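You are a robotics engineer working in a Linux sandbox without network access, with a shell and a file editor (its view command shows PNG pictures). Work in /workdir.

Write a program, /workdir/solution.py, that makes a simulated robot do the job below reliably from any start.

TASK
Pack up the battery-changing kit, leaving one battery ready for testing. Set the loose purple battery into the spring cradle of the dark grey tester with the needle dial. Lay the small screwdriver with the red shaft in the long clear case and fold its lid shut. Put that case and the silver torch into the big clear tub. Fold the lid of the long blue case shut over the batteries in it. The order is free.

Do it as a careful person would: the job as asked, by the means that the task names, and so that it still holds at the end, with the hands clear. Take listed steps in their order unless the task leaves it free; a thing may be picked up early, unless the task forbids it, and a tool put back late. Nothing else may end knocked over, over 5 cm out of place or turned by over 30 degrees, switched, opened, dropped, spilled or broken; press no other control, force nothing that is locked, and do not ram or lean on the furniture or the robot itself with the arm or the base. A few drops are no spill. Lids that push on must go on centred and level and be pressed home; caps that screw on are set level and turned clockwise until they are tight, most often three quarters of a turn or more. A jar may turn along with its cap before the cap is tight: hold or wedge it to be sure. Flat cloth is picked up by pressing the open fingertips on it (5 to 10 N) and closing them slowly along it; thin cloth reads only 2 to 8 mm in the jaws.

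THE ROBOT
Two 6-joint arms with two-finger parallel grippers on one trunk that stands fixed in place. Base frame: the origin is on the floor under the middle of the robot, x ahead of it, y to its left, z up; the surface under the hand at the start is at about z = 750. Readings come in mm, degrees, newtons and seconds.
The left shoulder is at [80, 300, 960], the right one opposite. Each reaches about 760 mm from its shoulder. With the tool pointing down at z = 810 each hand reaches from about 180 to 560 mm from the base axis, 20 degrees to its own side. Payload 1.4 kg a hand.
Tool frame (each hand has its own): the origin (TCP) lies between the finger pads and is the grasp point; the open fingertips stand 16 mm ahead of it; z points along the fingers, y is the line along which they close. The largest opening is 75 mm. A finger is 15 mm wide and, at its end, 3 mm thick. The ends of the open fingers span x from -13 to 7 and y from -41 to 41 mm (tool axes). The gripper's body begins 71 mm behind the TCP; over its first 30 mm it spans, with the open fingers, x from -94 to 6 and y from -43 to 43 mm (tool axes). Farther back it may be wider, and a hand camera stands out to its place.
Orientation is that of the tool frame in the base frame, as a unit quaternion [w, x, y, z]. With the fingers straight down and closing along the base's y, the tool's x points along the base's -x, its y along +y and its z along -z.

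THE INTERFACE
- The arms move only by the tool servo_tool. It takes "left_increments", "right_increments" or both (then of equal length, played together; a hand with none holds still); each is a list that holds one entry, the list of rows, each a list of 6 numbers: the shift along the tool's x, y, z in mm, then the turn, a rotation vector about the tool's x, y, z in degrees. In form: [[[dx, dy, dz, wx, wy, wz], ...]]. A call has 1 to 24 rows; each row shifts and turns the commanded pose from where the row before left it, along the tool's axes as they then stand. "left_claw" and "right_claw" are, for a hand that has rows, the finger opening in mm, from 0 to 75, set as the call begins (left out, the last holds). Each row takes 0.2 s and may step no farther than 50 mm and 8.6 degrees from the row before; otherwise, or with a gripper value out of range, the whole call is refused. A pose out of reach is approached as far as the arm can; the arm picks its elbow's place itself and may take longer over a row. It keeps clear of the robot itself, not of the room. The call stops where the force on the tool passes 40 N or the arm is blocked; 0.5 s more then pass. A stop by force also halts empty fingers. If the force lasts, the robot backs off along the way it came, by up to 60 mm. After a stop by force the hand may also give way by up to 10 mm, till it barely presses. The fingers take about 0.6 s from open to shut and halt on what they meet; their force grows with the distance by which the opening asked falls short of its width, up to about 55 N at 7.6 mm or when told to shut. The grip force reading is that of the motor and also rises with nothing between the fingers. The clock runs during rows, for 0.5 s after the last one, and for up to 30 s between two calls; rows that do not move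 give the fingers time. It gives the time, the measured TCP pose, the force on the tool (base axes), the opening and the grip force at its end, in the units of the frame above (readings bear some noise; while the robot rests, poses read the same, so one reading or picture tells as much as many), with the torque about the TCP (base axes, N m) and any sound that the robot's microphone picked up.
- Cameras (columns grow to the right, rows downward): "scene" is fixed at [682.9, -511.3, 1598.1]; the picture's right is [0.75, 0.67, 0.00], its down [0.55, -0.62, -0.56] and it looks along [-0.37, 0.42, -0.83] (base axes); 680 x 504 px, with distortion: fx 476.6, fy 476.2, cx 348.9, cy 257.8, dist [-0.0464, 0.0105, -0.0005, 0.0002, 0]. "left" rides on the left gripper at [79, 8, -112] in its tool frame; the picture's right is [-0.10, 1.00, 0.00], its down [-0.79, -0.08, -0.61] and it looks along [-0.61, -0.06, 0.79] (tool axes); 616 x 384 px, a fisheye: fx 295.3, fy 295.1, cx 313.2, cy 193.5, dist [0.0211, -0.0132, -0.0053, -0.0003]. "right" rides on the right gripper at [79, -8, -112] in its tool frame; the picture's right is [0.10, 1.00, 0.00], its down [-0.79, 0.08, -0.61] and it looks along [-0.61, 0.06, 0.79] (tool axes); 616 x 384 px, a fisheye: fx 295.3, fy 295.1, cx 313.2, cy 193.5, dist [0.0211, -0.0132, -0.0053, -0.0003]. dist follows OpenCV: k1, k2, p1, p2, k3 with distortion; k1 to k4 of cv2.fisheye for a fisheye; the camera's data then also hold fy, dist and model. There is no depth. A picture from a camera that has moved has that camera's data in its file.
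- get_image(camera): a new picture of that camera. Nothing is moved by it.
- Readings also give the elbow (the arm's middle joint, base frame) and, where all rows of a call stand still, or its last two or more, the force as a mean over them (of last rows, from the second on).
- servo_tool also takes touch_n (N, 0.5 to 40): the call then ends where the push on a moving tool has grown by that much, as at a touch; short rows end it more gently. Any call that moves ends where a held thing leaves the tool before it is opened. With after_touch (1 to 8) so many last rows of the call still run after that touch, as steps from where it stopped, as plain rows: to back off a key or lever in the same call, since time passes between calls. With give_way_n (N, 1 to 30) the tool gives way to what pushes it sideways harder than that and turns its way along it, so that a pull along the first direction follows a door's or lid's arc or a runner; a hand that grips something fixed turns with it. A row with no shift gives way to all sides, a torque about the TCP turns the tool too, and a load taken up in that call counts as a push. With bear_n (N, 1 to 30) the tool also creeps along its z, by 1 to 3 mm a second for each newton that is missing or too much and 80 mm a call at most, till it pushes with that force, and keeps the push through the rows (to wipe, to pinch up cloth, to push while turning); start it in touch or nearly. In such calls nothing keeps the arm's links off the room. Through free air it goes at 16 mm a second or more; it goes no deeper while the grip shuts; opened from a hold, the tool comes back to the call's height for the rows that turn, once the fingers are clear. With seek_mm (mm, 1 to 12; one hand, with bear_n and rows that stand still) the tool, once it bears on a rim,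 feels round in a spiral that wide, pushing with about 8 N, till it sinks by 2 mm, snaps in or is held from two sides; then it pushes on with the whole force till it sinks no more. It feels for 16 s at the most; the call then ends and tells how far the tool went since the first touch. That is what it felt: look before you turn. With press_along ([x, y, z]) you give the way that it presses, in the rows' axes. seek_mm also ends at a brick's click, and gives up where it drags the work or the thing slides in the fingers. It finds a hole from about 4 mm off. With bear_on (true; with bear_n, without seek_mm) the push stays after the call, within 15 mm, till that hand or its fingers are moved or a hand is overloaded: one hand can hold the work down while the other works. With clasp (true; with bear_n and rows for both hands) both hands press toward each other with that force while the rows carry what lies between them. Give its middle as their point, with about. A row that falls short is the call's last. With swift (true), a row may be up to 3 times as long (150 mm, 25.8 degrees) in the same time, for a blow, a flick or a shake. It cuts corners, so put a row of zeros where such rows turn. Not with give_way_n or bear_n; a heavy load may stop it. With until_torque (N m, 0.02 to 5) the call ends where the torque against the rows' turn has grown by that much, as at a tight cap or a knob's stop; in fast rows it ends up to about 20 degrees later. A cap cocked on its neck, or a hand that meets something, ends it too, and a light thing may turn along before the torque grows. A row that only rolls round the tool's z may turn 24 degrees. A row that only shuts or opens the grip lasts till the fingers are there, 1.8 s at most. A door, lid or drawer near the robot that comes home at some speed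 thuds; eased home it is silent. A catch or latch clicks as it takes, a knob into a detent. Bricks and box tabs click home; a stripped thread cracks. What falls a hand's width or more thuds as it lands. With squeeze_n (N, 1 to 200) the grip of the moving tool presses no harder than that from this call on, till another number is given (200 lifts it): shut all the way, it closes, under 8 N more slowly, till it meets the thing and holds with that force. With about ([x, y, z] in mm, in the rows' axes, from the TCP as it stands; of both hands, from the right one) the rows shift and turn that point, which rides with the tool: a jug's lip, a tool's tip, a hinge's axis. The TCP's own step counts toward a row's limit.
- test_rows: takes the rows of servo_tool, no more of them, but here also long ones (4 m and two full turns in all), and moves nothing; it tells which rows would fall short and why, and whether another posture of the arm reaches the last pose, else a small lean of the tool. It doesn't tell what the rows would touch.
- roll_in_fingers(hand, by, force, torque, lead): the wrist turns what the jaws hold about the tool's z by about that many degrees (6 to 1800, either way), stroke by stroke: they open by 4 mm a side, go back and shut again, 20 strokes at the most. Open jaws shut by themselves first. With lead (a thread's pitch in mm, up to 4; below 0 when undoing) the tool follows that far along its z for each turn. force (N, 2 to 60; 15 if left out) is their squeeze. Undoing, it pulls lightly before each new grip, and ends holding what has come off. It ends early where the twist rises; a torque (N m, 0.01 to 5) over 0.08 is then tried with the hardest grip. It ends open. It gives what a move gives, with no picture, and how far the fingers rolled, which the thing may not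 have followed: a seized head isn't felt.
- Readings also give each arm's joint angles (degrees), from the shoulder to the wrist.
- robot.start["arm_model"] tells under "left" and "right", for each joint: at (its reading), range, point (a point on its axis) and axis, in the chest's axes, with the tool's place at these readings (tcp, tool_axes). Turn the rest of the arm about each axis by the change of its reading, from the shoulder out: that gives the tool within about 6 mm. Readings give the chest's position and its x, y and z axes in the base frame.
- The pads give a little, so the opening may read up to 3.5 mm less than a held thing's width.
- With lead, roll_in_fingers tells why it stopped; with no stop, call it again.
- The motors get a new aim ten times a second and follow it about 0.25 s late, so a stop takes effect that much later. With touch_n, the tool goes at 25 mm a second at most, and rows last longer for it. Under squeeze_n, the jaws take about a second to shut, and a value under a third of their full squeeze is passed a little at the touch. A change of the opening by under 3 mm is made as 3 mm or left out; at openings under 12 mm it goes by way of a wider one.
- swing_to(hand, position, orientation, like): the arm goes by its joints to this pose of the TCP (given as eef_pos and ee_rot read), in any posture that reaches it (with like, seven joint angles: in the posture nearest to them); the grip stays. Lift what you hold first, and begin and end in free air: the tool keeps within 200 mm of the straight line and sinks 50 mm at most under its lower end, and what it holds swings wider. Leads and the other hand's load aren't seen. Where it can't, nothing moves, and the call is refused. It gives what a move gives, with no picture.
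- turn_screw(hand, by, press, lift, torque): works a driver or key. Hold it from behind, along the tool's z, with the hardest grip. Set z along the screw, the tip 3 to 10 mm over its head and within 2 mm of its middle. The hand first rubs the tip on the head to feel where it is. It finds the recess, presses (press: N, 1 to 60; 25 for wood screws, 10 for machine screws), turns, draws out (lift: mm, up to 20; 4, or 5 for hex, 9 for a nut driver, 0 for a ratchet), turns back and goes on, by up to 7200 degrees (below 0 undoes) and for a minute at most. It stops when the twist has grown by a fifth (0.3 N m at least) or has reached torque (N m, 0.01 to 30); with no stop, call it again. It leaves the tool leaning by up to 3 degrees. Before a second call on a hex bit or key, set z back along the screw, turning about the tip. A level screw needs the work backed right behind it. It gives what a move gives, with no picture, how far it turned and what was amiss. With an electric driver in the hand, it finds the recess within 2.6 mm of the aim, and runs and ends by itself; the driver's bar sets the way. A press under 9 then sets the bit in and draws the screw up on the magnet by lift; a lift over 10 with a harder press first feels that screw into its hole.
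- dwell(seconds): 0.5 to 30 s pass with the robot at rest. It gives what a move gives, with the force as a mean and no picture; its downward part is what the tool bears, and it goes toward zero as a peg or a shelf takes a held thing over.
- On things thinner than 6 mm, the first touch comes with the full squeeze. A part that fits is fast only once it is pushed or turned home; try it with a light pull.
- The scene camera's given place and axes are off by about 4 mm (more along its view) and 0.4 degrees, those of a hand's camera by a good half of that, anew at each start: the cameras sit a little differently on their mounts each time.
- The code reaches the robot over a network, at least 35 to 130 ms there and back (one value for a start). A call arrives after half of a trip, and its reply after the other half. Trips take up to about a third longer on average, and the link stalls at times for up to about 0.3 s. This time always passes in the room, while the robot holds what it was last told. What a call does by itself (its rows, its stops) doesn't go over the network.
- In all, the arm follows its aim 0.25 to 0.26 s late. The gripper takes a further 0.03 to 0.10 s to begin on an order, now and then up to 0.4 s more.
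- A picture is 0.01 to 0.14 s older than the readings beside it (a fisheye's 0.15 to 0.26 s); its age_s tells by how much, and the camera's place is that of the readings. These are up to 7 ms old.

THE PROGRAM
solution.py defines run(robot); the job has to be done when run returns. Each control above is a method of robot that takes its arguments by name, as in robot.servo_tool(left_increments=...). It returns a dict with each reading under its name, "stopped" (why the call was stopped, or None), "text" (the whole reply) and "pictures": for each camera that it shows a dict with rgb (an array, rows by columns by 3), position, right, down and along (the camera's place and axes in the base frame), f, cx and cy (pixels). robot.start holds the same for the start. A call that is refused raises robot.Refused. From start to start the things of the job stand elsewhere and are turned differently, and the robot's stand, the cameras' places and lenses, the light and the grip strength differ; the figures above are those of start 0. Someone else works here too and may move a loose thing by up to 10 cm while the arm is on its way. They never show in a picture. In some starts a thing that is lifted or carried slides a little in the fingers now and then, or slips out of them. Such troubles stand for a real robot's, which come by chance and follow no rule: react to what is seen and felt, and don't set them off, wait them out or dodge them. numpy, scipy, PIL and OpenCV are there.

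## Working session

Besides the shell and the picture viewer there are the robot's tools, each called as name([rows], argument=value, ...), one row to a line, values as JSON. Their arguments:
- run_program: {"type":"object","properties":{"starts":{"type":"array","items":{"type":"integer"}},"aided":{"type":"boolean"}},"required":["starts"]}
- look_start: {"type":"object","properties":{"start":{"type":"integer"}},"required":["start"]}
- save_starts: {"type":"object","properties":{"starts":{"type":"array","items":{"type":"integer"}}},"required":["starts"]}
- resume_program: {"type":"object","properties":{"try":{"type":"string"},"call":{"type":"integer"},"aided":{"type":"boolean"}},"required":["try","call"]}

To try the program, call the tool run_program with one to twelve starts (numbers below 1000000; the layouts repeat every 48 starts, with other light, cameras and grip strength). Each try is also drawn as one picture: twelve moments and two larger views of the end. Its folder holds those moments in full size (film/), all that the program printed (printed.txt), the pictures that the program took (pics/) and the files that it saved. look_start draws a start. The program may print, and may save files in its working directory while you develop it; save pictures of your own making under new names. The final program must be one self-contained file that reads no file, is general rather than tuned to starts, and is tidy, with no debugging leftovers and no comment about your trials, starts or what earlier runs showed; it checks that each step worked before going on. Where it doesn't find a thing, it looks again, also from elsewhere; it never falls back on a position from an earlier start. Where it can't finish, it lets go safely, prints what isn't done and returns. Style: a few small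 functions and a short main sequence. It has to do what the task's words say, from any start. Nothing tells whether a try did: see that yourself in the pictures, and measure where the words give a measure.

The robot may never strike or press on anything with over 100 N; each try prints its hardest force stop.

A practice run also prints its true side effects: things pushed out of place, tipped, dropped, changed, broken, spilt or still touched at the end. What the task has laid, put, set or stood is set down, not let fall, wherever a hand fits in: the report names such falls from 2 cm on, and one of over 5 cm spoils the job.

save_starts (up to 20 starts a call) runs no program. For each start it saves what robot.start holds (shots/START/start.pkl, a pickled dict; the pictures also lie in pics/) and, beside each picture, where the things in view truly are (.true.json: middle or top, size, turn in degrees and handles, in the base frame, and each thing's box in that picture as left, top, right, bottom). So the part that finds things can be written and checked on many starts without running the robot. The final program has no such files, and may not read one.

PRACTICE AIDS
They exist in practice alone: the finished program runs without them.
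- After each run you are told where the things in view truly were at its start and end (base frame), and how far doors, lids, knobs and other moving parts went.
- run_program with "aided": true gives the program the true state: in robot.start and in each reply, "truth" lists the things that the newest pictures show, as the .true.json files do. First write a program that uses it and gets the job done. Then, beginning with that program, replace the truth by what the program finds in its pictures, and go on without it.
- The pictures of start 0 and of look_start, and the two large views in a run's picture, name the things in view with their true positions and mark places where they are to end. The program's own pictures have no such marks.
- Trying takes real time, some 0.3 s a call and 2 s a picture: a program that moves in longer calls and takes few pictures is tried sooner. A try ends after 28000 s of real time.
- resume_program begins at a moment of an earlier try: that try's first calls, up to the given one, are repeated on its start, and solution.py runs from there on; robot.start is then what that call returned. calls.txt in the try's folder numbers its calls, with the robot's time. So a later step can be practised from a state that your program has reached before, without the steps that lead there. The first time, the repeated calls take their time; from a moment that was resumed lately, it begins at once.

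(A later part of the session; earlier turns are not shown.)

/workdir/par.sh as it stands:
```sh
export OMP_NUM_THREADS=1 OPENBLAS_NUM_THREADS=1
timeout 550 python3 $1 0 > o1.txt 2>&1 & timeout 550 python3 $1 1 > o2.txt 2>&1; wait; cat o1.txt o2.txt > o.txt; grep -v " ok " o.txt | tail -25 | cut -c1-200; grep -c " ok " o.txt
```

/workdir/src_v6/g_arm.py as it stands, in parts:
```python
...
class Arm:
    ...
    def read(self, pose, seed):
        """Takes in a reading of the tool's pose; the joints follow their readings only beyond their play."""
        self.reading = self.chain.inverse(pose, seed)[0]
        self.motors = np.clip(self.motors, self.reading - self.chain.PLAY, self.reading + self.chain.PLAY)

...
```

```bash
cd /workdir && cat fake.py; cat src/f_finding.py
```

```text
# a kinematic stand-in for the robot with perfect perception, to shake out code errors and plans
exec(open("dev.py").read())
class Fake:
    class Refused(Exception): pass
    def __init__(s,n):
        s.start=start(n); s.k={h:Chain(s.start,h) for h in ('left','right')}; s.q={h:k.home.copy() for h,k in s.k.items()}; s.gap={h:75 for h in s.k}; s.t=0; s.calls=0; s.bench=None
    def servo_tool(s,**k):
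        r={'stopped':None,'text':''}; s.calls+=1
        for h,c in s.k.items():
            if h+'_increments' in k:
                rows=k[h+'_increments'][0]; assert 1<=len(rows)<=24; s.t+=0.2*len(rows)+0.6; p=c.forward(s.q[h])[0]
                for row in rows:
                    assert norm(row[:3])<=50 and norm(row[3:])<=8.6
                    p=p@step_pose(np.array(row)); s.q[h],miss=c.inverse(p,s.q[h])
                    if miss>3: print('   short',h,round(miss),s.q[h])
                if h+'_claw' in k:
                    s.gap[h]=k[h+'_claw']
                    if 'squeeze_n' in k: s.gap[h]=s.width
            p=c.forward(s.q[h])[0]; x=Rotation.from_matrix(p[:3,:3]).as_quat()
            r.update({h+'_eef_pos':p[:3,3],h+'_ee_rot':[x[3],*x[:3]],h+'_joint angles':np.insert(s.q[h],2,0),h+'_finger_gap':s.gap[h],h+'_contact_force':[0,0,0],h+'_gripper_force':0})
        r['t']=s.t; return r
    def swing_to(s,hand,position,orientation,like): return s.servo_tool()
Arm.FRICTION=Arm.FRICTION*0; Chain.PLAY=Chain.PLAY*0
Bench.look=Bench.overlook=lambda s,arm=None:None
say=lambda *a:0
fit_outline=lambda kind,pose,*a:Sighting(pose,any(kind is k for k in (CLEAR_SHUT,BLUE_SHUT)))
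_press=Arm.press
Arm.press=lambda s,p,f:min(_press(s,p,f*0),-4)
Chain.strain=lambda s,q,f:0*q
Thing.find=lambda s,*a,**k:True
Bench.mind_others=lambda *a:None
_pb=press_battery
def press_battery(b): _pb(b); b.battery.pose=in_cradle(b.tester,PLATE,SEAT,0)
def meet_plate(b,arm,grip): arm.slide(in_cradle(b.tester,PLATE,SEAT+1.5,TILT)@grip); return grip
_pick=pick
def pick(bench,thing,plan): bench.robot.width=thing.grasp.width; PICKS.append('%s:%s'%(thing.name[:5],plan.arm.side[0])); _pick(bench,thing,plan)
_drag=drag_tub
def drag_tub(b,m): b.robot.width=14; PICKS.append('DRAG%d'%norm(m)); _drag(b,m)
Bench.seek=lambda s,t:setattr(t,'known',True) or True
_ap=approach
def approach(b,arm,thing,route,*a,**k): PICKS.append('%.0f'%route.cost); return _ap(b,arm,thing,route,*a,**k)
if __name__=='__main__':
  for n in (range(int(sys.argv[1]),48,2) if len(sys.argv)==2 else map(int,sys.argv[2:])):
    r=Fake(n); b=Bench(r); T=truth(n); PICKS=[]; t=time.time()
    for th,nm in zip(b.things,('small screwdriver','torch','doubtful battery','clear case','blue case','tester cradle','clear plastic tub')): th.pose=truepose(T[nm]); th.known=True
    for a in b.arms: a.chain.errors[16]=-1
    e=b.tester.pose[0,3]-369; b.area=(e,-720),(e+600,620)
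    for a in b.arms:
        for l in [*b.LOOKOUTS,b.PARKED]: a.swing(l)
    t0=r.t; ok=[attempt(b,st,1) for st in list(JOB)[1:]]
    print(n,'ok' if all(ok) else ok,' '.join(PICKS),'sim %.0f+%.0f calls %d cpu %.1f'%(t0,r.t-t0,r.calls,time.time()-t),flush=True)
# ---------------------------------------------------------------- finding things

FLAT = np.eye(6)[[0, 1, 5]]         # the freedoms of a thing that lies on a known floor
LOOSE = np.eye(6)[[0, 1, 2, 4, 5]]  # those of one that may lie at any height and tilt


class Sighting(NamedTuple):
    """A fitted pose and the share of the visible outline that agrees with it, less if little is visible."""
    pose: np.ndarray
    agreement: float


def sleeve_rim(eye, corners):
    """Points that go round the side which a round band along x turns to the eye."""
    middle, (length, _, width) = corners.mean(0), np.ptp(corners, axis=0)
    toward = (eye - middle)[1:]
    around = np.radians(heading(toward)) + np.arccos(min(width / 2 / norm(toward), 0.9)) * np.linspace(-1, 1, 13)
    arc = middle + width / 2 * np.c_[0 * around, np.cos(around), np.sin(around)]
    return np.vstack([arc + length / 2 * X, arc[::-1] - length / 2 * X])


def outline(view, pose, corners, sleeved, count=64):
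    """Points, in the thing's frame, that go round a part as the view sees it."""
    eye = apply(inv(pose), view.pose[:3, 3])
    corners = sleeve_rim(eye, corners) if sleeved else corners
    rays = corners - eye
    along = unit(rays.mean(0))
    flat = 1000 * rays @ np.linalg.svd(along[None])[2][1:].T / (rays @ along)[:, None]
    order = np.arange(len(flat)) if sleeved else cv2.convexHull(np.float32(flat), returnPoints=False).ravel()
    order = np.append(order, order[0])
    length = np.r_[0, np.cumsum(norm(np.diff(flat[order], axis=0), axis=1))]
    stations = np.linspace(0, length[-1], count, endpoint=False)
    return np.transpose([np.interp(stations, length, column) for column in corners[order].T])


def edge_offsets(view, pose, points, paint, freedoms, reach):
    """For the visible points of an outline: how far out the picture's edge lies (pixels, nan
    where there is none), and how the point moves outward with each freedom of the pose."""
    pixels, *moved = view.project(np.array([apply(pose @ step_pose(step), points) for step in [np.zeros(6), *freedoms]]))
    normals = (np.roll(pixels, 1, 0) - np.roll(pixels, -1, 0))[:, ::-1] * [1, -1]
    normals *= np.sign(np.sum(normals * (pixels - pixels.mean(0)))) / (norm(normals, axis=1, keepdims=True) + 1e-9)
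    steps = np.arange(-reach - 1.5, reach + 1.6, 0.5)
    lines = pixels[:, None] + steps[:, None] * normals[:, None]
    beside = normals[:, None, ::-1] * [1, -1]
    values = view.channels(np.array([lines - beside, lines, lines + beside])).mean(0) @ paint.contrast
    falls = sum(values[:, i:i - 6] - values[:, 6 - i:len(steps) - i] for i in (0, 1, 2)) / 2.5
    clear = view.shows(lines)
    falls *= clear[:, :-6] & clear[:, 6:]
    best = 1 + np.argmax((np.minimum(falls, 0.3 + falls / 4) * (1 - (steps[3:-3] / reach) ** 2 / 2))[:, 1:-1], 1)
    before, peak, after = (falls[np.arange(len(best)), best + i] for i in (-1, 0, 1))
    offsets = np.where(peak > 0.12, steps[best + 3] + np.clip(peak_offset(before, peak, after), -1, 1) / 2, np.nan)
    seen = clear[:, abs(steps) < 2.6].all(1)
    return offsets[seen], np.sum((np.array(moved) - pixels) * normals, 2).T[seen]


def fit_outline(kind, pose, views, freedoms=FLAT, reaches=(8, 5, 3, 3)):
    """Moves the pose till the parts' outlines lie on the pictures' edges."""
    for reach in reaches:
        found = [edge_offsets(view, pose, outline(view, pose, corners, kind.sleeved), paint, freedoms, reach)
                 for view in views for corners, paint in kind.parts]
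        offsets, slopes = (np.concatenate(column) for column in zip(*found))
        good, change = np.isfinite(offsets), np.zeros(len(freedoms))
        for tolerance in np.geomspace(reach, reach / 4, 5):
            weighted = slopes[good].T / (1 + ((offsets[good] - slopes[good] @ change) / tolerance) ** 2) ** 2
            change = np.linalg.solve(weighted @ slopes[good] + 0.1 * np.eye(len(change)), weighted @ offsets[good])
        pose = pose @ step_pose(change @ freedoms)
    agreeing = np.sum(abs(offsets - slopes @ change) < 1.5)
    return Sighting(pose, agreeing / max(len(offsets), 0.65 * 64 * len(kind.parts)))


def paint_map(views, paint, cells):
    """For each point, the share of the views in which it shows the paint."""
    hits, looks = 0, 0.3
    for view in views:
        painted = cv2.inRange(view.tints, paint.low, paint.high) / np.float32(255)
        both = sample(np.dstack([painted * view.clear, view.clear]), view.project(cells))
        hits, looks = hits + both[..., 0], looks + both[..., 1]
    return hits / looks


def stencil(corners, yaw, cell):
    """A filter that answers to a part's footprint with nothing of its paint round it."""
    gap = 1 + int(np.ptp(corners[:, 2]) / 6 / cell)
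    half = int(norm(corners[:, :2], axis=1).max() / cell) + 2 * gap + 4
    footprint = apply(turn(yaw * Z), corners)[:, 1::-1] / cell + half
    inside = cv2.fillConvexPoly(np.zeros((2 * half + 1,) * 2, np.float32),
                                cv2.convexHull(np.int32(footprint * 16)), 1, shift=4)
    ring = cv2.dilate(inside, np.ones((4 * gap + 5,) * 2)) - cv2.dilate(inside, np.ones((2 * gap + 1,) * 2))
    return inside / inside.sum() - ring / ring.sum()


def likely_poses(kind, views, area, base, count=6, cell=3.0):
    """The poses at which the parts' paints stand out best."""
    xs, ys = (np.arange(low, high, cell) for low, high in zip(*area))
    yaws = np.arange(0, kind.symmetry, 6)
    scores = np.zeros((len(yaws), len(xs), len(ys)), np.float32)
    for corners, paint in kind.marks or kind.parts:
        shown = paint_map(views, paint, lattice(xs, ys, [base + corners[:, 2].mean()]).reshape(len(xs), -1, 3))
        scores += [cv2.filter2D(shown, -1, stencil(corners, yaw, cell), borderType=cv2.BORDER_REPLICATE) for yaw in yaws]
    span = int(np.ptp(kind.bulk[:, 1]) / 4 / cell) + 2
    for _ in range(count):
        k, i, j = np.unravel_index(scores.argmax(), scores.shape)
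        if scores[k, i, j] > 0.15 * len(kind.parts):
            yield shift([xs[i], ys[j], base]) @ turn(yaws[k] * Z)
        scores[np.arange(k - 4, k + 5) % len(yaws), max(i - span, 0):i + span + 1, max(j - span, 0):j + span + 1] = 0


def search(kind, views, area, base, hints=(), freedoms=FLAT):
    """The best sighting of a kind of thing that lies at one of the hinted poses or else within the area."""
    best = Sighting(np.eye(4), 0)
    for pose in itertools.chain(hints, likely_poses(kind, views, area, base)):
        nearest = sorted(views, key=lambda view: (not view.shows(view.project(pose[:3, 3])), norm(view.pose[:3, 3] - pose[:3, 3])))
        sighting = fit_outline(kind, pose, nearest[:4], freedoms)
        if sighting.agreement > best.agreement + (0.1 if hints and best.agreement else 0):
            best = sighting
        if hints and best.agreement > 0.88:
            break
    if hints:
        turns = round(heading((inv(best.pose) @ hints[0])[:3, 0]) / kind.symmetry)
        best = best._replace(pose=best.pose @ turn(turns * kind.symmetry * Z))
    return best


def gleams(view, pose):
    """Whether the gleam along the torch's barrel shows, which it does even where its outline is lost against the tub."""
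    strips = lattice(np.arange(-70, 80, 4), [-3, 0, 3, -19, 19], [30]).reshape(-1, 5, 3) - np.outer([0, 0, 0, 15, 15], Z)
    for y in range(-16, 17, 2):
        pixels = view.project(apply(pose, strips + y * Y))
        shine = (view.channels(pixels) @ [0, 0, 0, 2, 0, 1])[view.shows(pixels).all(1)]
        if len(shine) > 12 and np.median(shine[:, :3].mean(1) - shine[:, 3:].max(1)) > 0.2:
            return True
    return False


def came_along(points, before, after):
    """Whether what shows at the points has moved with the camera from one view to the next, rather than stayed."""
    carried, stayed = before.project(points), after.project(points)
    seen = before.shows(carried) & after.shows(carried) & after.shows(stayed)
    misfits = [abs(before.channels(carried) - after.channels(pixels))[seen].sum() for pixels in (carried, stayed)]
    return misfits[0] < misfits[1]


def work_area(views):
    """The part of the table in which things may lie, from its near edge on."""
    xs = np.arange(150, 400, 3.0)
    wood = paint_map(views, WOOD, lattice(xs, np.arange(-500, 500, 10), [TABLE]).reshape(len(xs), -1, 3)).mean(1)
    edge = xs[np.argmax(wood > 0.5 * wood.max())]
    return (edge, -720), (edge + 600, 620)
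```

```bash
cd /workdir && python3 - <<'EOF'
s=open('fake.py').read()
s=s.replace("Bench.mind_others=lambda *a:None\n","Bench.mind_others=lambda *a:None\ncame_along=lambda *a:False\nThing.find_in_place=lambda *a:True\n")
open('fake.py','w').write(s)
EOF
bash par.sh fake.py; rm -rf src_v7; cp -r src src_v7
```

```text
48
```

run_program(starts=[34,38,40,41,43,44], aided=true)

```text
start 34: the program ran to its end; ended at 426 s after 289 calls; force stops 0; side effects: torch on the floor; picture: runs/039_start34/film.png
truly, at the start (base frame, mm): doubtful battery middle [586.0, 380.0, 757.0], turned 166.0 degrees; tester cradle top [604.0, 204.0, 760.0], turned -90.0 degrees; small screwdriver middle [294.0, 162.0, 757.0], turned -111.0 degrees; clear case top [477.0, 258.0, 754.0], turned 103.0 degrees; clear case lid middle [435.0, 249.0, 804.0], turned to 95.0 degrees (shut 0.0, open 95.0); clear case middle [477.0, 258.0, 759.0], turned 103.0 degrees; clear plastic tub middle [480.0, -13.0, 808.0], turned -90.0 degrees; torch middle [282.0, -41.0, 772.0], turned 93.0 degrees; blue case lid middle [483.0, -283.0, 808.0], turned to 90.0 degrees (shut 0.0, open 95.0); blue case middle [440.0, -283.0, 760.0], turned -90.0 degrees; new battery middle [420.0, -217.0, 761.0], turned -88.0 degrees; new battery middle [436.0, -219.0, 761.0], turned -91.0 degrees; new battery middle [453.0, -225.0, 761.0], turned 94.0 degrees; notebook middle [630.0, -430.0, 756.0], turned -6.0 degrees; remote control middle [612.0, 640.0, 763.0], turned -86.0 degrees; plastic pot plant middle [614.0, 734.0, 823.0], turned -90.0 degrees
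truly, at the end (base frame, mm): doubtful battery middle [607.0, 196.0, 767.0], turned -89.0 degrees; tester cradle top [607.0, 196.0, 760.0], turned -89.0 degrees; small screwdriver middle [488.0, -2.0, 765.0], turned 178.0 degrees; clear case top [481.0, -26.0, 758.0], turned -2.0 degrees; clear case lid middle [481.0, -26.0, 778.0], turned to -0.0 degrees (shut 0.0, open 95.0); clear case middle [481.0, -26.0, 763.0], turned -2.0 degrees; clear plastic tub middle [482.0, -14.0, 808.0], turned -90.0 degrees; torch middle [148.0, 120.0, 63.0], turned -58.0 degrees; blue case lid middle [439.0, -283.0, 775.0], turned to -0.0 degrees (shut 0.0, open 95.0); yellow duster middle [523.0, -692.0, 751.0], its own corners [[413.0, -599.0, 751.0], [428.0, -796.0, 752.0], [626.0, -781.0, 752.0], [611.0, -585.0, 752.0]], 100% lying open
truly, parts that move: clear case lid turns from 0 (shut) to 95 (open) degrees: 95 at the start, -0 to 95 on the way, -0 at the end; blue case lid turns from 0 (shut) to 95 (open) degrees: 90 at the start, -0 to 90 on the way, -0 at the end; reverse button slides from 0 (shut) to 2 (open) mm: -0 at the start, -0 to -0 on the way, -0 at the end; tester cradle spring slides from 0 (shut) to 6 (open) mm: -0 at the start, -0 to 3.6 on the way, 2.8 at the end; test button slides from 0 (shut) to 3 (open) mm: -0 at the start, -0 to -0 on the way, -0 at the end; tester needle turns from -50 (shut) to 50 (open) degrees: -50 at the start, -50 to -50 on the way, -50 at the end; forward button slides from 0 (shut) to 2 (open) mm: -0 at the start, -0 to -0 on the way, -0 at the end; pink case lid turns from 0 (shut) to 95 (open) degrees: -0 at the start, -0 to -0 on the way, -0 at the end
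stow_torch: the torch slipped out of the fingers
stow_torch: the torch is nowhere to be seen
stow_torch: the torch is nowhere to be seen
stow_torch: the torch is nowhere to be seen
stow_torch: the torch is nowhere to be seen
stow_torch: the torch is nowhere to be seen
stow_torch: the torch is nowhere to be seen
stow_torch: the torch is nowhere to be seen
Not done: put the torch into the tub

start 38: the program ran to its end; ended at 411 s after 286 calls; force stops 0; side effects: none; picture: runs/039_start38/film.png
truly, at the start (base frame, mm): doubtful battery middle [669.0, 171.0, 757.0], turned 56.0 degrees; tester cradle top [654.0, 76.0, 760.0], turned -90.0 degrees; small screwdriver middle [347.0, 150.0, 757.0], turned -89.0 degrees; clear case top [487.0, 179.0, 754.0], turned -177.0 degrees; clear case lid middle [490.0, 136.0, 804.0], turned to 95.0 degrees (shut 0.0, open 95.0); clear case middle [487.0, 179.0, 759.0], turned -177.0 degrees; clear plastic tub middle [581.0, -137.0, 808.0], turned -95.0 degrees; torch middle [344.0, -84.0, 772.0], turned -68.0 degrees; blue case lid middle [533.0, -411.0, 808.0], turned to 90.0 degrees (shut 0.0, open 95.0); new battery middle [470.0, -345.0, 761.0], turned -88.0 degrees; new battery middle [486.0, -347.0, 761.0], turned -91.0 degrees; new battery middle [503.0, -353.0, 761.0], turned 94.0 degrees; blue case middle [490.0, -411.0, 760.0], turned -90.0 degrees; notebook middle [680.0, -480.0, 756.0], turned -6.0 degrees; test button middle [678.0, 79.0, 773.0], slid to -0.0 (shut 0.0, open 3.0); battery tester middle [690.0, 79.0, 764.0], turned -90.0 degrees
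truly, at the end (base frame, mm): doubtful battery middle [675.0, 76.0, 767.0], turned -89.0 degrees; tester cradle top [673.0, 76.0, 760.0], turned -89.0 degrees; small screwdriver middle [568.0, -142.0, 769.0], turned -96.0 degrees; clear case top [593.0, -141.0, 763.0], turned -97.0 degrees; clear case lid middle [591.0, -140.0, 784.0], turned to -0.0 degrees (shut 0.0, open 95.0); clear case middle [592.0, -141.0, 769.0], turned -97.0 degrees; clear plastic tub middle [580.0, -138.0, 808.0], turned -95.0 degrees; torch middle [513.0, -135.0, 776.0], turned -95.0 degrees; blue case lid middle [489.0, -411.0, 775.0], turned to -0.0 degrees (shut 0.0, open 95.0); blue case middle [490.0, -411.0, 760.0], turned -90.0 degrees; new battery middle [470.0, -345.0, 761.0], turned -88.0 degrees; new battery middle [486.0, -347.0, 761.0], turned -91.0 degrees; new battery middle [503.0, -353.0, 761.0], turned 94.0 degrees
truly, parts that move: clear case lid turns from 0 (shut) to 95 (open) degrees: 95 at the start, -0 to 95.1 on the way, -0 at the end; blue case lid turns from 0 (shut) to 95 (open) degrees: 90 at the start, -0 to 90 on the way, -0 at the end; test button slides from 0 (shut) to 3 (open) mm: -0 at the start, -0 to -0 on the way, -0 at the end; reverse button slides from 0 (shut) to 2 (open) mm: -0 at the start, -0 to -0 on the way, -0 at the end; forward button slides from 0 (shut) to 2 (open) mm: -0 at the start, -0 to -0 on the way, -0 at the end; tester cradle spring slides from 0 (shut) to 6 (open) mm: -0 at the start, -0 to 3.6 on the way, 2.8 at the end; tester needle turns from -50 (shut) to 50 (open) degrees: -50 at the start, -50 to -50 on the way, -50 at the end; pink case lid turns from 0 (shut) to 95 (open) degrees: -0 at the start, -0 to -0 on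 the way, -0 at the end

start 40: the program ran to its end; ended at 417 s after 287 calls; force stops 0; side effects: none; picture: runs/039_start40/film.png
truly, at the start (base frame, mm): doubtful battery middle [645.0, 272.0, 757.0], turned 160.0 degrees; tester cradle top [654.0, 138.0, 760.0], turned -90.0 degrees; small screwdriver middle [336.0, 139.0, 757.0], turned -98.0 degrees; clear case top [483.0, 171.0, 754.0], turned -14.0 degrees; clear case lid middle [493.0, 213.0, 804.0], turned to 95.0 degrees (shut 0.0, open 95.0); clear case middle [483.0, 171.0, 759.0], turned -14.0 degrees; clear plastic tub middle [530.0, -63.0, 808.0], turned -85.0 degrees; torch middle [340.0, -139.0, 772.0], turned -90.0 degrees; blue case lid middle [533.0, -349.0, 808.0], turned to 90.0 degrees (shut 0.0, open 95.0); new battery middle [470.0, -283.0, 761.0], turned -88.0 degrees; new battery middle [486.0, -285.0, 761.0], turned -91.0 degrees; new battery middle [503.0, -291.0, 761.0], turned 94.0 degrees; blue case middle [490.0, -349.0, 760.0], turned -90.0 degrees; test button middle [678.0, 141.0, 773.0], slid to -0.0 (shut 0.0, open 3.0); notebook middle [680.0, -480.0, 756.0], turned -6.0 degrees; battery tester middle [690.0, 141.0, 764.0], turned -90.0 degrees
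truly, at the end (base frame, mm): doubtful battery middle [660.0, 135.0, 767.0], turned -90.0 degrees; tester cradle top [658.0, 135.0, 760.0], turned -89.0 degrees; small screwdriver middle [562.0, -39.0, 770.0], turned 91.0 degrees; clear case top [542.0, -63.0, 763.0], turned 94.0 degrees; clear case lid middle [541.0, -63.0, 783.0], turned to -0.0 degrees (shut 0.0, open 95.0); clear case middle [541.0, -63.0, 769.0], turned 94.0 degrees; clear plastic tub middle [530.0, -63.0, 808.0], turned -85.0 degrees; torch middle [464.0, -68.0, 776.0], turned -84.0 degrees; blue case lid middle [489.0, -349.0, 775.0], turned to -0.0 degrees (shut 0.0, open 95.0); blue case middle [490.0, -349.0, 760.0], turned -90.0 degrees
truly, parts that move: clear case lid turns from 0 (shut) to 95 (open) degrees: 95 at the start, -0 to 95 on the way, -0 at the end; blue case lid turns from 0 (shut) to 95 (open) degrees: 90 at the start, -0 to 90 on the way, -0 at the end; test button slides from 0 (shut) to 3 (open) mm: -0 at the start, -0 to -0 on the way, -0 at the end; tester cradle spring slides from 0 (shut) to 6 (open) mm: -0 at the start, -0 to 3.6 on the way, 2.8 at the end; reverse button slides from 0 (shut) to 2 (open) mm: -0 at the start, -0 to -0 on the way, -0 at the end; forward button slides from 0 (shut) to 2 (open) mm: -0 at the start, -0 to -0 on the way, -0 at the end; tester needle turns from -50 (shut) to 50 (open) degrees: -50 at the start, -50 to -50 on the way, -50 at the end; pink case lid turns from 0 (shut) to 95 (open) degrees: -0 at the start, -0 to -0 on the way, -0 at the end
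stow_case: the clear case slipped out of the fingers

start 41: the program ran to its end; ended at 370 s after 266 calls; force stops 0; side effects: none; picture: runs/039_start41/film.png
truly, at the start (base frame, mm): doubtful battery middle [601.0, 218.0, 757.0], turned 141.0 degrees; tester cradle top [554.0, 34.0, 760.0], turned -90.0 degrees; small screwdriver middle [306.0, 135.0, 757.0], turned -87.0 degrees; clear case top [426.0, 192.0, 754.0], turned -101.0 degrees; clear case lid middle [468.0, 184.0, 804.0], turned to 95.0 degrees (shut 0.0, open 95.0); clear case middle [426.0, 192.0, 759.0], turned -101.0 degrees; clear plastic tub middle [429.0, -170.0, 808.0], turned 2.0 degrees; torch middle [212.0, -186.0, 772.0], turned -84.0 degrees; blue case lid middle [433.0, -453.0, 808.0], turned to 90.0 degrees (shut 0.0, open 95.0); new battery middle [386.0, -389.0, 761.0], turned -91.0 degrees; new battery middle [370.0, -387.0, 761.0], turned -88.0 degrees; new battery middle [403.0, -395.0, 761.0], turned 94.0 degrees; blue case middle [390.0, -453.0, 760.0], turned -90.0 degrees; notebook middle [580.0, -480.0, 756.0], turned -6.0 degrees; test button middle [578.0, 37.0, 773.0], slid to -0.0 (shut 0.0, open 3.0); plush bee middle [667.0, 467.0, 778.0]
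truly, at the end (base frame, mm): doubtful battery middle [559.0, 29.0, 767.0], turned -89.0 degrees; tester cradle top [560.0, 29.0, 760.0], turned -89.0 degrees; small screwdriver middle [513.0, -206.0, 765.0], turned 92.0 degrees; clear case top [506.0, -209.0, 758.0], turned 92.0 degrees; clear case lid middle [507.0, -209.0, 778.0], turned to -0.0 degrees (shut 0.0, open 95.0); clear case middle [506.0, -209.0, 763.0], turned 92.0 degrees; clear plastic tub middle [494.0, -210.0, 808.0], turned 1.0 degrees; torch middle [438.0, -212.0, 776.0], turned 90.0 degrees; blue case lid middle [389.0, -453.0, 775.0], turned to -0.0 degrees (shut 0.0, open 95.0); blue case middle [390.0, -453.0, 760.0], turned -90.0 degrees; new battery middle [370.0, -387.0, 761.0], turned -88.0 degrees; new battery middle [386.0, -389.0, 761.0], turned -91.0 degrees; new battery middle [403.0, -395.0, 761.0], turned 94.0 degrees; yellow duster middle [473.0, -742.0, 751.0], its own corners [[363.0, -649.0, 751.0], [378.0, -846.0, 752.0], [576.0, -831.0, 752.0], [561.0, -635.0, 752.0]], 100% lying open; plastic pot plant middle [564.0, 684.0, 823.0], turned -90.0 degrees; remote control middle [562.0, 590.0, 763.0], turned -86.0 degrees
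truly, parts that move: clear case lid turns from 0 (shut) to 95 (open) degrees: 95 at the start, -0 to 95 on the way, -0 at the end; blue case lid turns from 0 (shut) to 95 (open) degrees: 90 at the start, -0 to 90 on the way, -0 at the end; test button slides from 0 (shut) to 3 (open) mm: -0 at the start, -0 to -0 on the way, -0 at the end; reverse button slides from 0 (shut) to 2 (open) mm: -0 at the start, -0 to -0 on the way, -0 at the end; forward button slides from 0 (shut) to 2 (open) mm: -0 at the start, -0 to -0 on the way, -0 at the end; tester cradle spring slides from 0 (shut) to 6 (open) mm: -0 at the start, -0 to 3.5 on the way, 3.5 at the end; tester needle turns from -50 (shut) to 50 (open) degrees: -50 at the start, -50 to -50 on the way, -50 at the end; pink case lid turns from 0 (shut) to 95 (open) degrees: -0 at the start, -0 to -0 on the way, -0 at the end
stow_case: the tub has been moved

start 43: the program ran to its end; ended at 266 s after 196 calls; force stops 0; side effects: none; picture: runs/039_start43/film.png
truly, at the start (base frame, mm): doubtful battery middle [584.0, 240.0, 757.0], turned -5.0 degrees; tester cradle top [604.0, 168.0, 760.0], turned -90.0 degrees; small screwdriver middle [417.0, 146.0, 757.0], turned 166.0 degrees; clear case top [401.0, 297.0, 754.0], turned 176.0 degrees; clear case lid middle [398.0, 254.0, 804.0], turned to 95.0 degrees (shut 0.0, open 95.0); clear case middle [401.0, 297.0, 759.0], turned 176.0 degrees; clear plastic tub middle [490.0, -41.0, 808.0], turned 96.0 degrees; torch middle [290.0, -109.0, 772.0], turned -90.0 degrees; blue case lid middle [483.0, -319.0, 808.0], turned to 90.0 degrees (shut 0.0, open 95.0); new battery middle [420.0, -253.0, 761.0], turned -88.0 degrees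; blue case middle [440.0, -319.0, 760.0], turned -90.0 degrees; new battery middle [436.0, -255.0, 761.0], turned -91.0 degrees; new battery middle [453.0, -261.0, 761.0], turned 94.0 degrees; tester cradle spring middle [604.0, 193.0, 767.0], slid to -0.0 (shut 0.0, open 6.0); test button middle [628.0, 171.0, 773.0], slid to -0.0 (shut 0.0, open 3.0); battery tester middle [640.0, 171.0, 764.0], turned -90.0 degrees
truly, at the end (base frame, mm): doubtful battery middle [609.0, 161.0, 767.0], turned -87.0 degrees; tester cradle top [608.0, 161.0, 760.0], turned -86.0 degrees; small screwdriver middle [482.0, -37.0, 766.0], turned -170.0 degrees; clear case top [493.0, -60.0, 761.0], turned -170.0 degrees; clear case lid middle [492.0, -58.0, 781.0], turned to -0.0 degrees (shut 0.0, open 95.0); clear case middle [493.0, -60.0, 766.0], turned -170.0 degrees; clear plastic tub middle [490.0, -41.0, 808.0], turned 96.0 degrees; torch middle [467.0, 13.0, 776.0], turned 7.0 degrees; blue case lid middle [439.0, -319.0, 775.0], turned to -0.0 degrees (shut 0.0, open 95.0); yellow duster middle [523.0, -742.0, 751.0], its own corners [[413.0, -649.0, 751.0], [428.0, -846.0, 752.0], [626.0, -831.0, 752.0], [611.0, -635.0, 752.0]], 100% lying open; blue case middle [440.0, -319.0, 760.0], turned -90.0 degrees
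truly, parts that move: clear case lid turns from 0 (shut) to 95 (open) degrees: 95 at the start, -0 to 95.4 on the way, -0 at the end; blue case lid turns from 0 (shut) to 95 (open) degrees: 90 at the start, -0 to 90 on the way, -0 at the end; tester cradle spring slides from 0 (shut) to 6 (open) mm: -0 at the start, -0 to 3.5 on the way, 2.8 at the end; test button slides from 0 (shut) to 3 (open) mm: -0 at the start, -0 to -0 on the way, -0 at the end; reverse button slides from 0 (shut) to 2 (open) mm: -0 at the start, -0 to -0 on the way, -0 at the end; forward button slides from 0 (shut) to 2 (open) mm: -0 at the start, -0 to -0 on the way, -0 at the end; tester needle turns from -50 (shut) to 50 (open) degrees: -50 at the start, -50 to -50 on the way, -50 at the end; pink case lid turns from 0 (shut) to 95 (open) degrees: -0 at the start, -0 to -0 on the way, -0 at the end

start 44: the program ran to its end; ended at 386 s after 261 calls; force stops 0; side effects: none; picture: runs/039_start44/film.png
truly, at the start (base frame, mm): doubtful battery middle [644.0, 367.0, 757.0], turned 1.0 degrees; tester cradle top [604.0, 158.0, 760.0], turned -90.0 degrees; small screwdriver middle [294.0, 85.0, 757.0], turned -124.0 degrees; clear case top [450.0, 234.0, 754.0], turned 111.0 degrees; clear case lid middle [410.0, 218.0, 804.0], turned to 95.0 degrees (shut 0.0, open 95.0); clear case middle [450.0, 234.0, 759.0], turned 111.0 degrees; clear plastic tub middle [514.0, -63.0, 808.0], turned 3.0 degrees; torch middle [275.0, -187.0, 772.0], turned 87.0 degrees; blue case lid middle [483.0, -329.0, 808.0], turned to 90.0 degrees (shut 0.0, open 95.0); new battery middle [420.0, -263.0, 761.0], turned -88.0 degrees; new battery middle [436.0, -265.0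, 761.0], turned -91.0 degrees; new battery middle [453.0, -271.0, 761.0], turned 94.0 degrees; blue case middle [440.0, -329.0, 760.0], turned -90.0 degrees; notebook middle [630.0, -480.0, 756.0], turned -6.0 degrees; remote control middle [612.0, 590.0, 763.0], turned -86.0 degrees; reverse button middle [646.0, 584.0, 777.0], slid to -0.0 (shut 0.0, open 2.0)
truly, at the end (base frame, mm): doubtful battery middle [605.0, 155.0, 767.0], turned -88.0 degrees; tester cradle top [604.0, 155.0, 760.0], turned -88.0 degrees; small screwdriver middle [518.0, -64.0, 765.0], turned 92.0 degrees; clear case top [525.0, -63.0, 758.0], turned -87.0 degrees; clear case lid middle [525.0, -63.0, 778.0], turned to -0.0 degrees (shut 0.0, open 95.0); clear case middle [525.0, -63.0, 763.0], turned -87.0 degrees; clear plastic tub middle [514.0, -64.0, 808.0], turned 3.0 degrees; torch middle [451.0, -81.0, 770.0], turned 92.0 degrees; blue case lid middle [439.0, -329.0, 775.0], turned to -0.0 degrees (shut 0.0, open 95.0); yellow duster middle [523.0, -742.0, 751.0], its own corners [[413.0, -649.0, 751.0], [428.0, -846.0, 752.0], [626.0, -831.0, 752.0], [611.0, -635.0, 752.0]], 100% lying open; blue case middle [440.0, -329.0, 760.0], turned -90.0 degrees; new battery middle [420.0, -263.0, 761.0], turned -88.0 degrees
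truly, parts that move: clear case lid turns from 0 (shut) to 95 (open) degrees: 95 at the start, -0 to 95 on the way, -0 at the end; blue case lid turns from 0 (shut) to 95 (open) degrees: 90 at the start, -0 to 90 on the way, -0 at the end; reverse button slides from 0 (shut) to 2 (open) mm: -0 at the start, -0 to -0 on the way, -0 at the end; test button slides from 0 (shut) to 3 (open) mm: -0 at the start, -0 to -0 on the way, -0 at the end; tester cradle spring slides from 0 (shut) to 6 (open) mm: -0 at the start, -0 to 3.7 on the way, 3.6 at the end; forward button slides from 0 (shut) to 2 (open) mm: -0 at the start, -0 to -0 on the way, -0 at the end; tester needle turns from -50 (shut) to 50 (open) degrees: -50 at the start, -50 to -50 on the way, -50 at the end; pink case lid turns from 0 (shut) to 95 (open) degrees: -0 at the start, -0 to -0 on the way, -0 at the end
stow_torch: the torch is not where it was
stow_torch: the jaws do not get round the torch
```

```bash
cd /workdir && cat ctx.sh; grep -n "== stow_torch" -A45 runs/039_start34/log.txt | grep -v "scene" | cut -c1-250 | head -50
```

```text
# context round the troubles of a run: ctx.sh run before after [max]
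grep -n -B${2:-6} -A${3:-3} -m${4:-9} '^!!' runs/$1/log.txt | sed -E -e 's/tester cr/T/g; s/\.0\b//g; s/ +/ /g; s/\[ /[/g; s/ lag \[[^]]*\]//; s/ own \[[^]]*\]//; s/ [0-9.]+s$//; s/\. / /g; s/\.\]/]/g; s/ z \[[^]]*\] F/ F/; s/^[0-9]+[-:]//' | grep -v "^ scene" | cut -c1-${W:-230}
282:== stow_torch t 280.6 call 204
283- approach right torch holding None cost 0.5 goal (281.6 -63.4 770.0) x [  6.3 -99.8   0. ] z [   0.    0. -100.]
284-  #205 t287.1 l (194.4 587.7 929.3) z [  1.6  -6.5 -99.8] F [3.8 4.8 0.9] gap 75.0 0.0 
285-  #206 t288.3 l (186.1 586.4 929.7) z [  1.2  -7.1 -99.7] F [3.5 3.4 0.3] gap 75.0 0.0 
286-  #207 t293.7 r (281.3 -61.4 905.2) z [  -0.7    0.7 -100. ] F [1.2 0.1 1.2] gap 75.0 0.1 
287-  #208 t294.5 r (281.3 -61.4 905.1) z [  -0.7    0.7 -100. ] F [-0.1  0.   1.7] gap 75.0 0.0 
288-  #209 t295.2 r (280.9 -61.4 905.5) z [  -0.9    0.7 -100. ] F [1.3 0.3 0.3] gap 75.0 0.1 
289-   look 63 (#210) own [-0.17, -0.19, -0.03, -0.04, 0.03, 0.03] matches 17 0.2s
291-   search ['TORCH'] (280.0 -42.9 750.0) yaw 93.8 agree 0.57 moved [-0.4  0.5  0.2] 0.3s
292-  #212 t296.9 r (280.9 -61.9 905.1) z [  -0.9    0.5 -100. ] F [-0.1 -0.4 -0.6] gap 75.0 0.1 
293-  #213 t297.9 r (280.9 -61.9 905.2) z [  -0.9    0.5 -100. ] F [-1.3 -1.  -0.6] gap 46.1 0.0 
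294-  #214 t300.1 r (280.6 -62.8 801.9) z [  -0.1   -0.  -100. ] F [-0.3 -0.3  2.1] gap 46.1 0.0 
295-   look 65 (#215) own [-0.01, -0.15, -0.05, -0.02, 0.0, -0.0] matches 8 0.2s
297-   search ['TORCH'] (279.5 -39.7 750.0) yaw 94.1 agree 0.52 moved [-0.5  3.2  0.3] 0.3s
298-  #217 t301.5 r (280.0 -61.5 800.4) z [  -0.5   -0.7 -100. ] F [ 0.6 -1.1 -0.6] gap 46.1 0.1 
299-  #218 t302.3 r (281.0 -59.3 801.7) z [   0.3    0.2 -100. ] F [-0.7 -1.4 -0.1] gap 46.1 0.0 
300-   settled [ 0.   0.4 -0.3  0.1 -0.1 -0.1] lag [ 0.3 -0.6 -0.5  0.   0.1  0.1]
301-  #219 t303.7 r (280.5 -60.0 770.2) z [   0.1   -0.1 -100. ] F [-0.9 -1.   3.4] gap 46.1 0.2 
302-   settled [-0.4 -0.4  0.2 -0.  -0.   0.1] lag [ 0.3  0.8  0.1 -0.2 -0.2 -0.2]
303-  #220 t304.6 r (280.5 -60.1 770.2) z [   0.1   -0.1 -100. ] F [ 0.9  0.7 -0.1] gap 46.1 0.1 
304-  #221 t306.2 r (280.7 -60.0 770.1) z [   0.2   -0.  -100. ] F [0.8 0.8 1.1] gap 29.5 28.3 
305- approach right tub holding torch cost 2.4 goal (456.7 48.1 780.9) x [-100.   -0.    0.] z [ -0.   45.4 -89.1]
306-  #222 t308.2 r (280.6 -65.0 904.2) z [  -0.6   -0.8 -100. ] F [ 1.6  2.  -3.9] gap 29.5 28.5 torch>282,-46,906,93/45 | inhand [-1.5 -2.7  0. ] yaw -1 span 45/44
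307-  #223 t311.4 r (347.9 -11.0 929.6) z [ -0.4  28.8 -95.8] F [0.6 1.2 0.7] gap 0.0 7.9 heard: thud | stopped in row 8 (right hand): the held thing left the tool; the commanded pose is now the measured one | screwdriver>488,-2,765,178/14 | case>481
308-!! stow_torch: the torch slipped out of the fingers
309-  #224 t312.1 r (347.9 -11.0 929.5) z [ -0.4  28.8 -95.8] F [-0.9  0.5 -0.8] gap 0.0 8.9 
310-  #225 t317.5 r (175.4 -607.8 929.7) z [  2.1  -2.5 -99.9] F [ 1.  -1.7  1. ] gap 0.0 9.3 
311-  #226 t322.1 l (234.1 49.1 965.8) z [-24.6  -0.5 -96.9] F [-2.6  4.4 -2.5] gap 75.0 0.0 
312-   look 67 (#227) own [0.04, -0.17, -0.3, -0.0, -0.08, -0.12] matches 441 0.3s
313-  #228 t325.3 l (456.0 166.9 945.9) z [ 14.4  10.  -98.4] F [-5.2  0.7 -1.2] gap 75.0 0.1 
314-   look 68 (#229) own [-0.33, 0.09, 0.41, -0.02, 0.08, -0.02] matches 439 0.3s
316-   search ['TORCH'] (358.6 3.0 750.0) yaw 54.4 agree 0.08 moved [-3.5 -0.8 10.2] 0.9s
317-  #231 t329.3 l (252.8 275.4 975.9) z [-28.6   0.8 -95.8] F [ 4.7 -0.5  0.2] gap 75.0 0.0 
318-   look 70 (#232) own [0.25, -0.28, -0.19, -0.0, -0.02, -0.03] matches 398 0.3s
320-   search ['TORCH'] (358.7 2.9 750.0) yaw 54.5 agree 0.06 moved [-3.5 -0.9 10.3] 0.9s
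321-  #234 t333.9 l (495.2 318.3 931.3) z [ 24.9  -3.8 -96.8] F [-4.5 -1.  -1.1] gap 75.0 0.0 
322-   look 72 (#235) own [-0.19, -0.34, 0.26, -0.04, -0.08, -0.05] matches 531 0.4s
324-   search ['TORCH'] (675.5 155.6 750.0) yaw 103.4 agree 0.22 moved [313.4 151.8  59.2] 0.9s
325-  #237 t339.3 l (317.7 367.3 954.7) z [-13.5 -19.8 -97.1] F [4.5 0.8 0.3] gap 75.0 0.1 
326-   look 74 (#238) own [0.1, -0.0, -0.1, 0.03, -0.04, -0.13] matches 432 0.3s
--
402:== stow_torch t 420.8 call 288
403-!! stow_torch: the torch is nowhere to be seen
404-!! stow_torch: the torch is nowhere to be seen
405-!! stow_torch: the torch is nowhere to be seen
406-!! stow_torch: the torch is nowhere to be seen
407-== state put_back_ at call 288
408-== put_back t 420.8 call 288
409-== state stand_clear at call 288
410-== stand_clear t 420.8 call 288
```

```bash
cd /workdir && bash ctx.sh 039_start40 14 6 1
```

```text
 #204 t300.2 r (356 94.7 800.6) F [3.8 5.6 -1 ] gap 74.7 0 
 #205 t301 r (355.2 95.5 801.9) F [-1.1 -1.6 -2.6] gap 74.7 0.1 
 #206 t301.8 r (355.8 96.3 803.3) F [-2 -1.3 -1.8] gap 74.7 0.1 
 settled [-0.7 -0.5 0.1 -0 0.2 0.4]
 #207 t303.4 r (360.5 102.6 773.3) F [-3.9 -5.7 1.5] gap 74.7 0 
 #208 t304.2 r (360.7 104 773.5) F [1.2 1.4 1.2] gap 74.7 0 
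 #209 t305 r (358.4 102 770.6) F [2.5 3 0.1] gap 74.7 0 
 #210 t306 r (358.7 102.2 769.9) F [7.3 10.2 -1.6] gap 74.7 0.1 
 #211 t306.8 r (359.1 100.1 770.2) F [-1.5 -2.4 -1.6] gap 74.7 0.1 
 settled [-0.4 -2 -1.7 -0.2 0.2 -0 ]
 #212 t307.9 r (359.4 100.6 770.1) F [1.3 2 0.4] gap 74.7 0 
 #213 t309.1 r (359.2 100.5 769.8) F [2.4 4.2 0.1] gap 67.6 30 
 approach right tub holding clear case cost 3.3 goal (539.9 -87.7 782.4) x [-5.8 98.1 -18.4] z [18.7 -17 -96.8]
 #214 t312 r (338.7 74.6 908.3) F [-5.1 -7.3 -2.2] gap 38.4 0.1 stopped in row 7 (right hand): the held thing left the tool; the commanded pose is now the measured one | screwdriver>308,73,761,-113/14 | case>337,86,759,-109/19 | i
!! stow_case: the clear case slipped out of the fingers
 #215 t312.9 r (337.9 73.2 903.7) F [-5.9 -8.1 -3.7] gap 16.6 0 
 #216 t313.7 r (338.2 73.9 903) F [4.7 7.9 2.9] gap 0 8.1 
 #217 t319.1 r (217.4 -583.8 928) F [4 -6.4 2.5] gap 0 45.3 
 #218 t320.5 r (180.4 -589.3 928.9) F [1.7 -2.9 0.3] gap 0 45.3 
 #219 t325.3 l (222.6 44.7 960.1) F [-0.3 2.3 -1.8] gap 75 0 
 look 65 (#220) matches 214
```

```bash
cd /workdir && sed -n 307p runs/039_start34/log.txt; grep -n "left the tool" runs/*/log.txt | sed -E 's/ z \[[^]]*\]//; s/the commanded pose is now the measured one//; s/stopped in row/row/' | cut -c1-260
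```

```text
  #223 t311.4 r (347.9 -11.0 929.6) z [ -0.4  28.8 -95.8] F [0.6 1.2 0.7] gap 0.0 7.9 heard: thud | stopped in row 8 (right hand): the held thing left the tool; the commanded pose is now the measured one | screwdriver>488,-2,765,178/14 | case>481,-26,763,-2/19 | tub>482,-14,808,-90/116 | torch>148,120,63,-58/69 | inhand [-247.    53.3 -870.2] yaw 78 span 69/76
runs/015_start2/log.txt:145:  #109 t241.8 l (643.5 110.2 788.2) F [-0.2 -0.5 -0.3] gap 0.0 45.3 row 8 (left hand): the held thing left the tool;  | battery>667,97,774,-78/33 | tester>661,105,760,-89 | tub>586,-106,808,87/116 | battery test>697,108,764,-89/27 |
runs/017_start14/log.txt:92:  #69 t107.9 l (592.2 52.3 785.7) F [ 0.3 -0.5  0.2] gap 10.3 1.2 row 3 (left hand): the held thing left the tool; 
runs/017_start14/log.txt:93:!! load_battery: the left arm stopped: row 3 (left hand): the held thing left the tool; 
runs/017_start22/log.txt:155:  #109 t166.9 l (513.8 31.8 793.7) F [-1.4 -0.5  1.2] gap 0.0 41.3 row 5 (left hand): the held thing left the tool;  | battery>522,29,772,-102/29 | tester>517,30,760,-94 | battery test>553,30,764,-94/27 | inhand [-0.6  0.3 -8. ] ya
runs/018_start4/log.txt:242:  #174 t281.3 l (641.3 -0.9 785.8) F [ 3.2 -1.9 -1.3] gap 0.0 0.0 row 1 (left hand): the held thing left the tool;  | battery>656,-17,771,-91/25 | tester>654,-17,760,-93 | battery test>690,-15,764,-93/27
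runs/018_start4/log.txt:329:  #224 t380.0 l (627.9 5.1 764.7) F [-0.8 -0.3 -0.2] gap 0.0 44.5 row 5 (left hand): the held thing left the tool;  | battery>660,-13,771,-97/23 | tester>659,-13,760,-100 | battery test>695,-16,764,-100/27 | inhand [10.4 33.6  8.8] 
runs/019_start23/log.txt:273:  #183 t258.5 l (596.2 135.5 802.8) F [-1.1 -0.3 -0.1] gap 9.0 0.1 row 3 (left hand): the held thing left the tool; 
runs/021_start19/log.txt:329:  #230 t331.3 l (235.6 36.2 847.8) F [-0.6  0.   0.3] gap 0.0 19.6 row 5 (left hand): the held thing left the tool;  | torch>239,42,772,-91/44 | inhand [ -2.4   3.4 -78.1] yaw -1 span 44/45
runs/021_start24/log.txt:309:  #216 t309.9 r (284.7 -324.8 903.7) F [-0.8  0.9  0.4] gap 0.0 39.9 row 7 (right hand): the held thing left the tool;  | torch>291,-330,772,-79/44 | inhand [ -15.     3.7 -134. ] yaw -4 span 44/45
runs/021_start26/log.txt:251:  #173 t260.9 l (464.6 200.7 858.7) F [-2.2  0.2  0. ] gap 32.9 0.0 row 5 (left hand): the held thing left the tool;  | screwdriver>448,221,761,-58/14 | case>453,221,759,-58/19 | inhand [  2.7   0.5 -88.3] yaw 1 span 19/27
runs/033_start38/log.txt:129:  #97 t158.2 l (660.3 160.1 775.3) F [ 0.6 -0.9  0.5] gap 0.0 2.6 row 1 (left hand): the held thing left the tool;  | battery>713,144,757,58/20
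runs/039_start34/log.txt:307:  #223 t311.4 r (347.9 -11.0 929.6) F [0.6 1.2 0.7] gap 0.0 7.9 heard: thud | row 8 (right hand): the held thing left the tool;  | screwdriver>488,-2,765,178/14 | case>481,-26,763,-2/19 | tub>482,-14,808,-90/116 | torch>148,120,63,
runs/039_start40/log.txt:291:  #214 t312.0 r (338.7 74.6 908.3) F [-5.1 -7.3 -2.2] gap 38.4 0.1 row 7 (right hand): the held thing left the tool;  | screwdriver>308,73,761,-113/14 | case>337,86,759,-109/19 | inhand [ -31.5   -7.  -139.1] yaw 10 span 19/27
```

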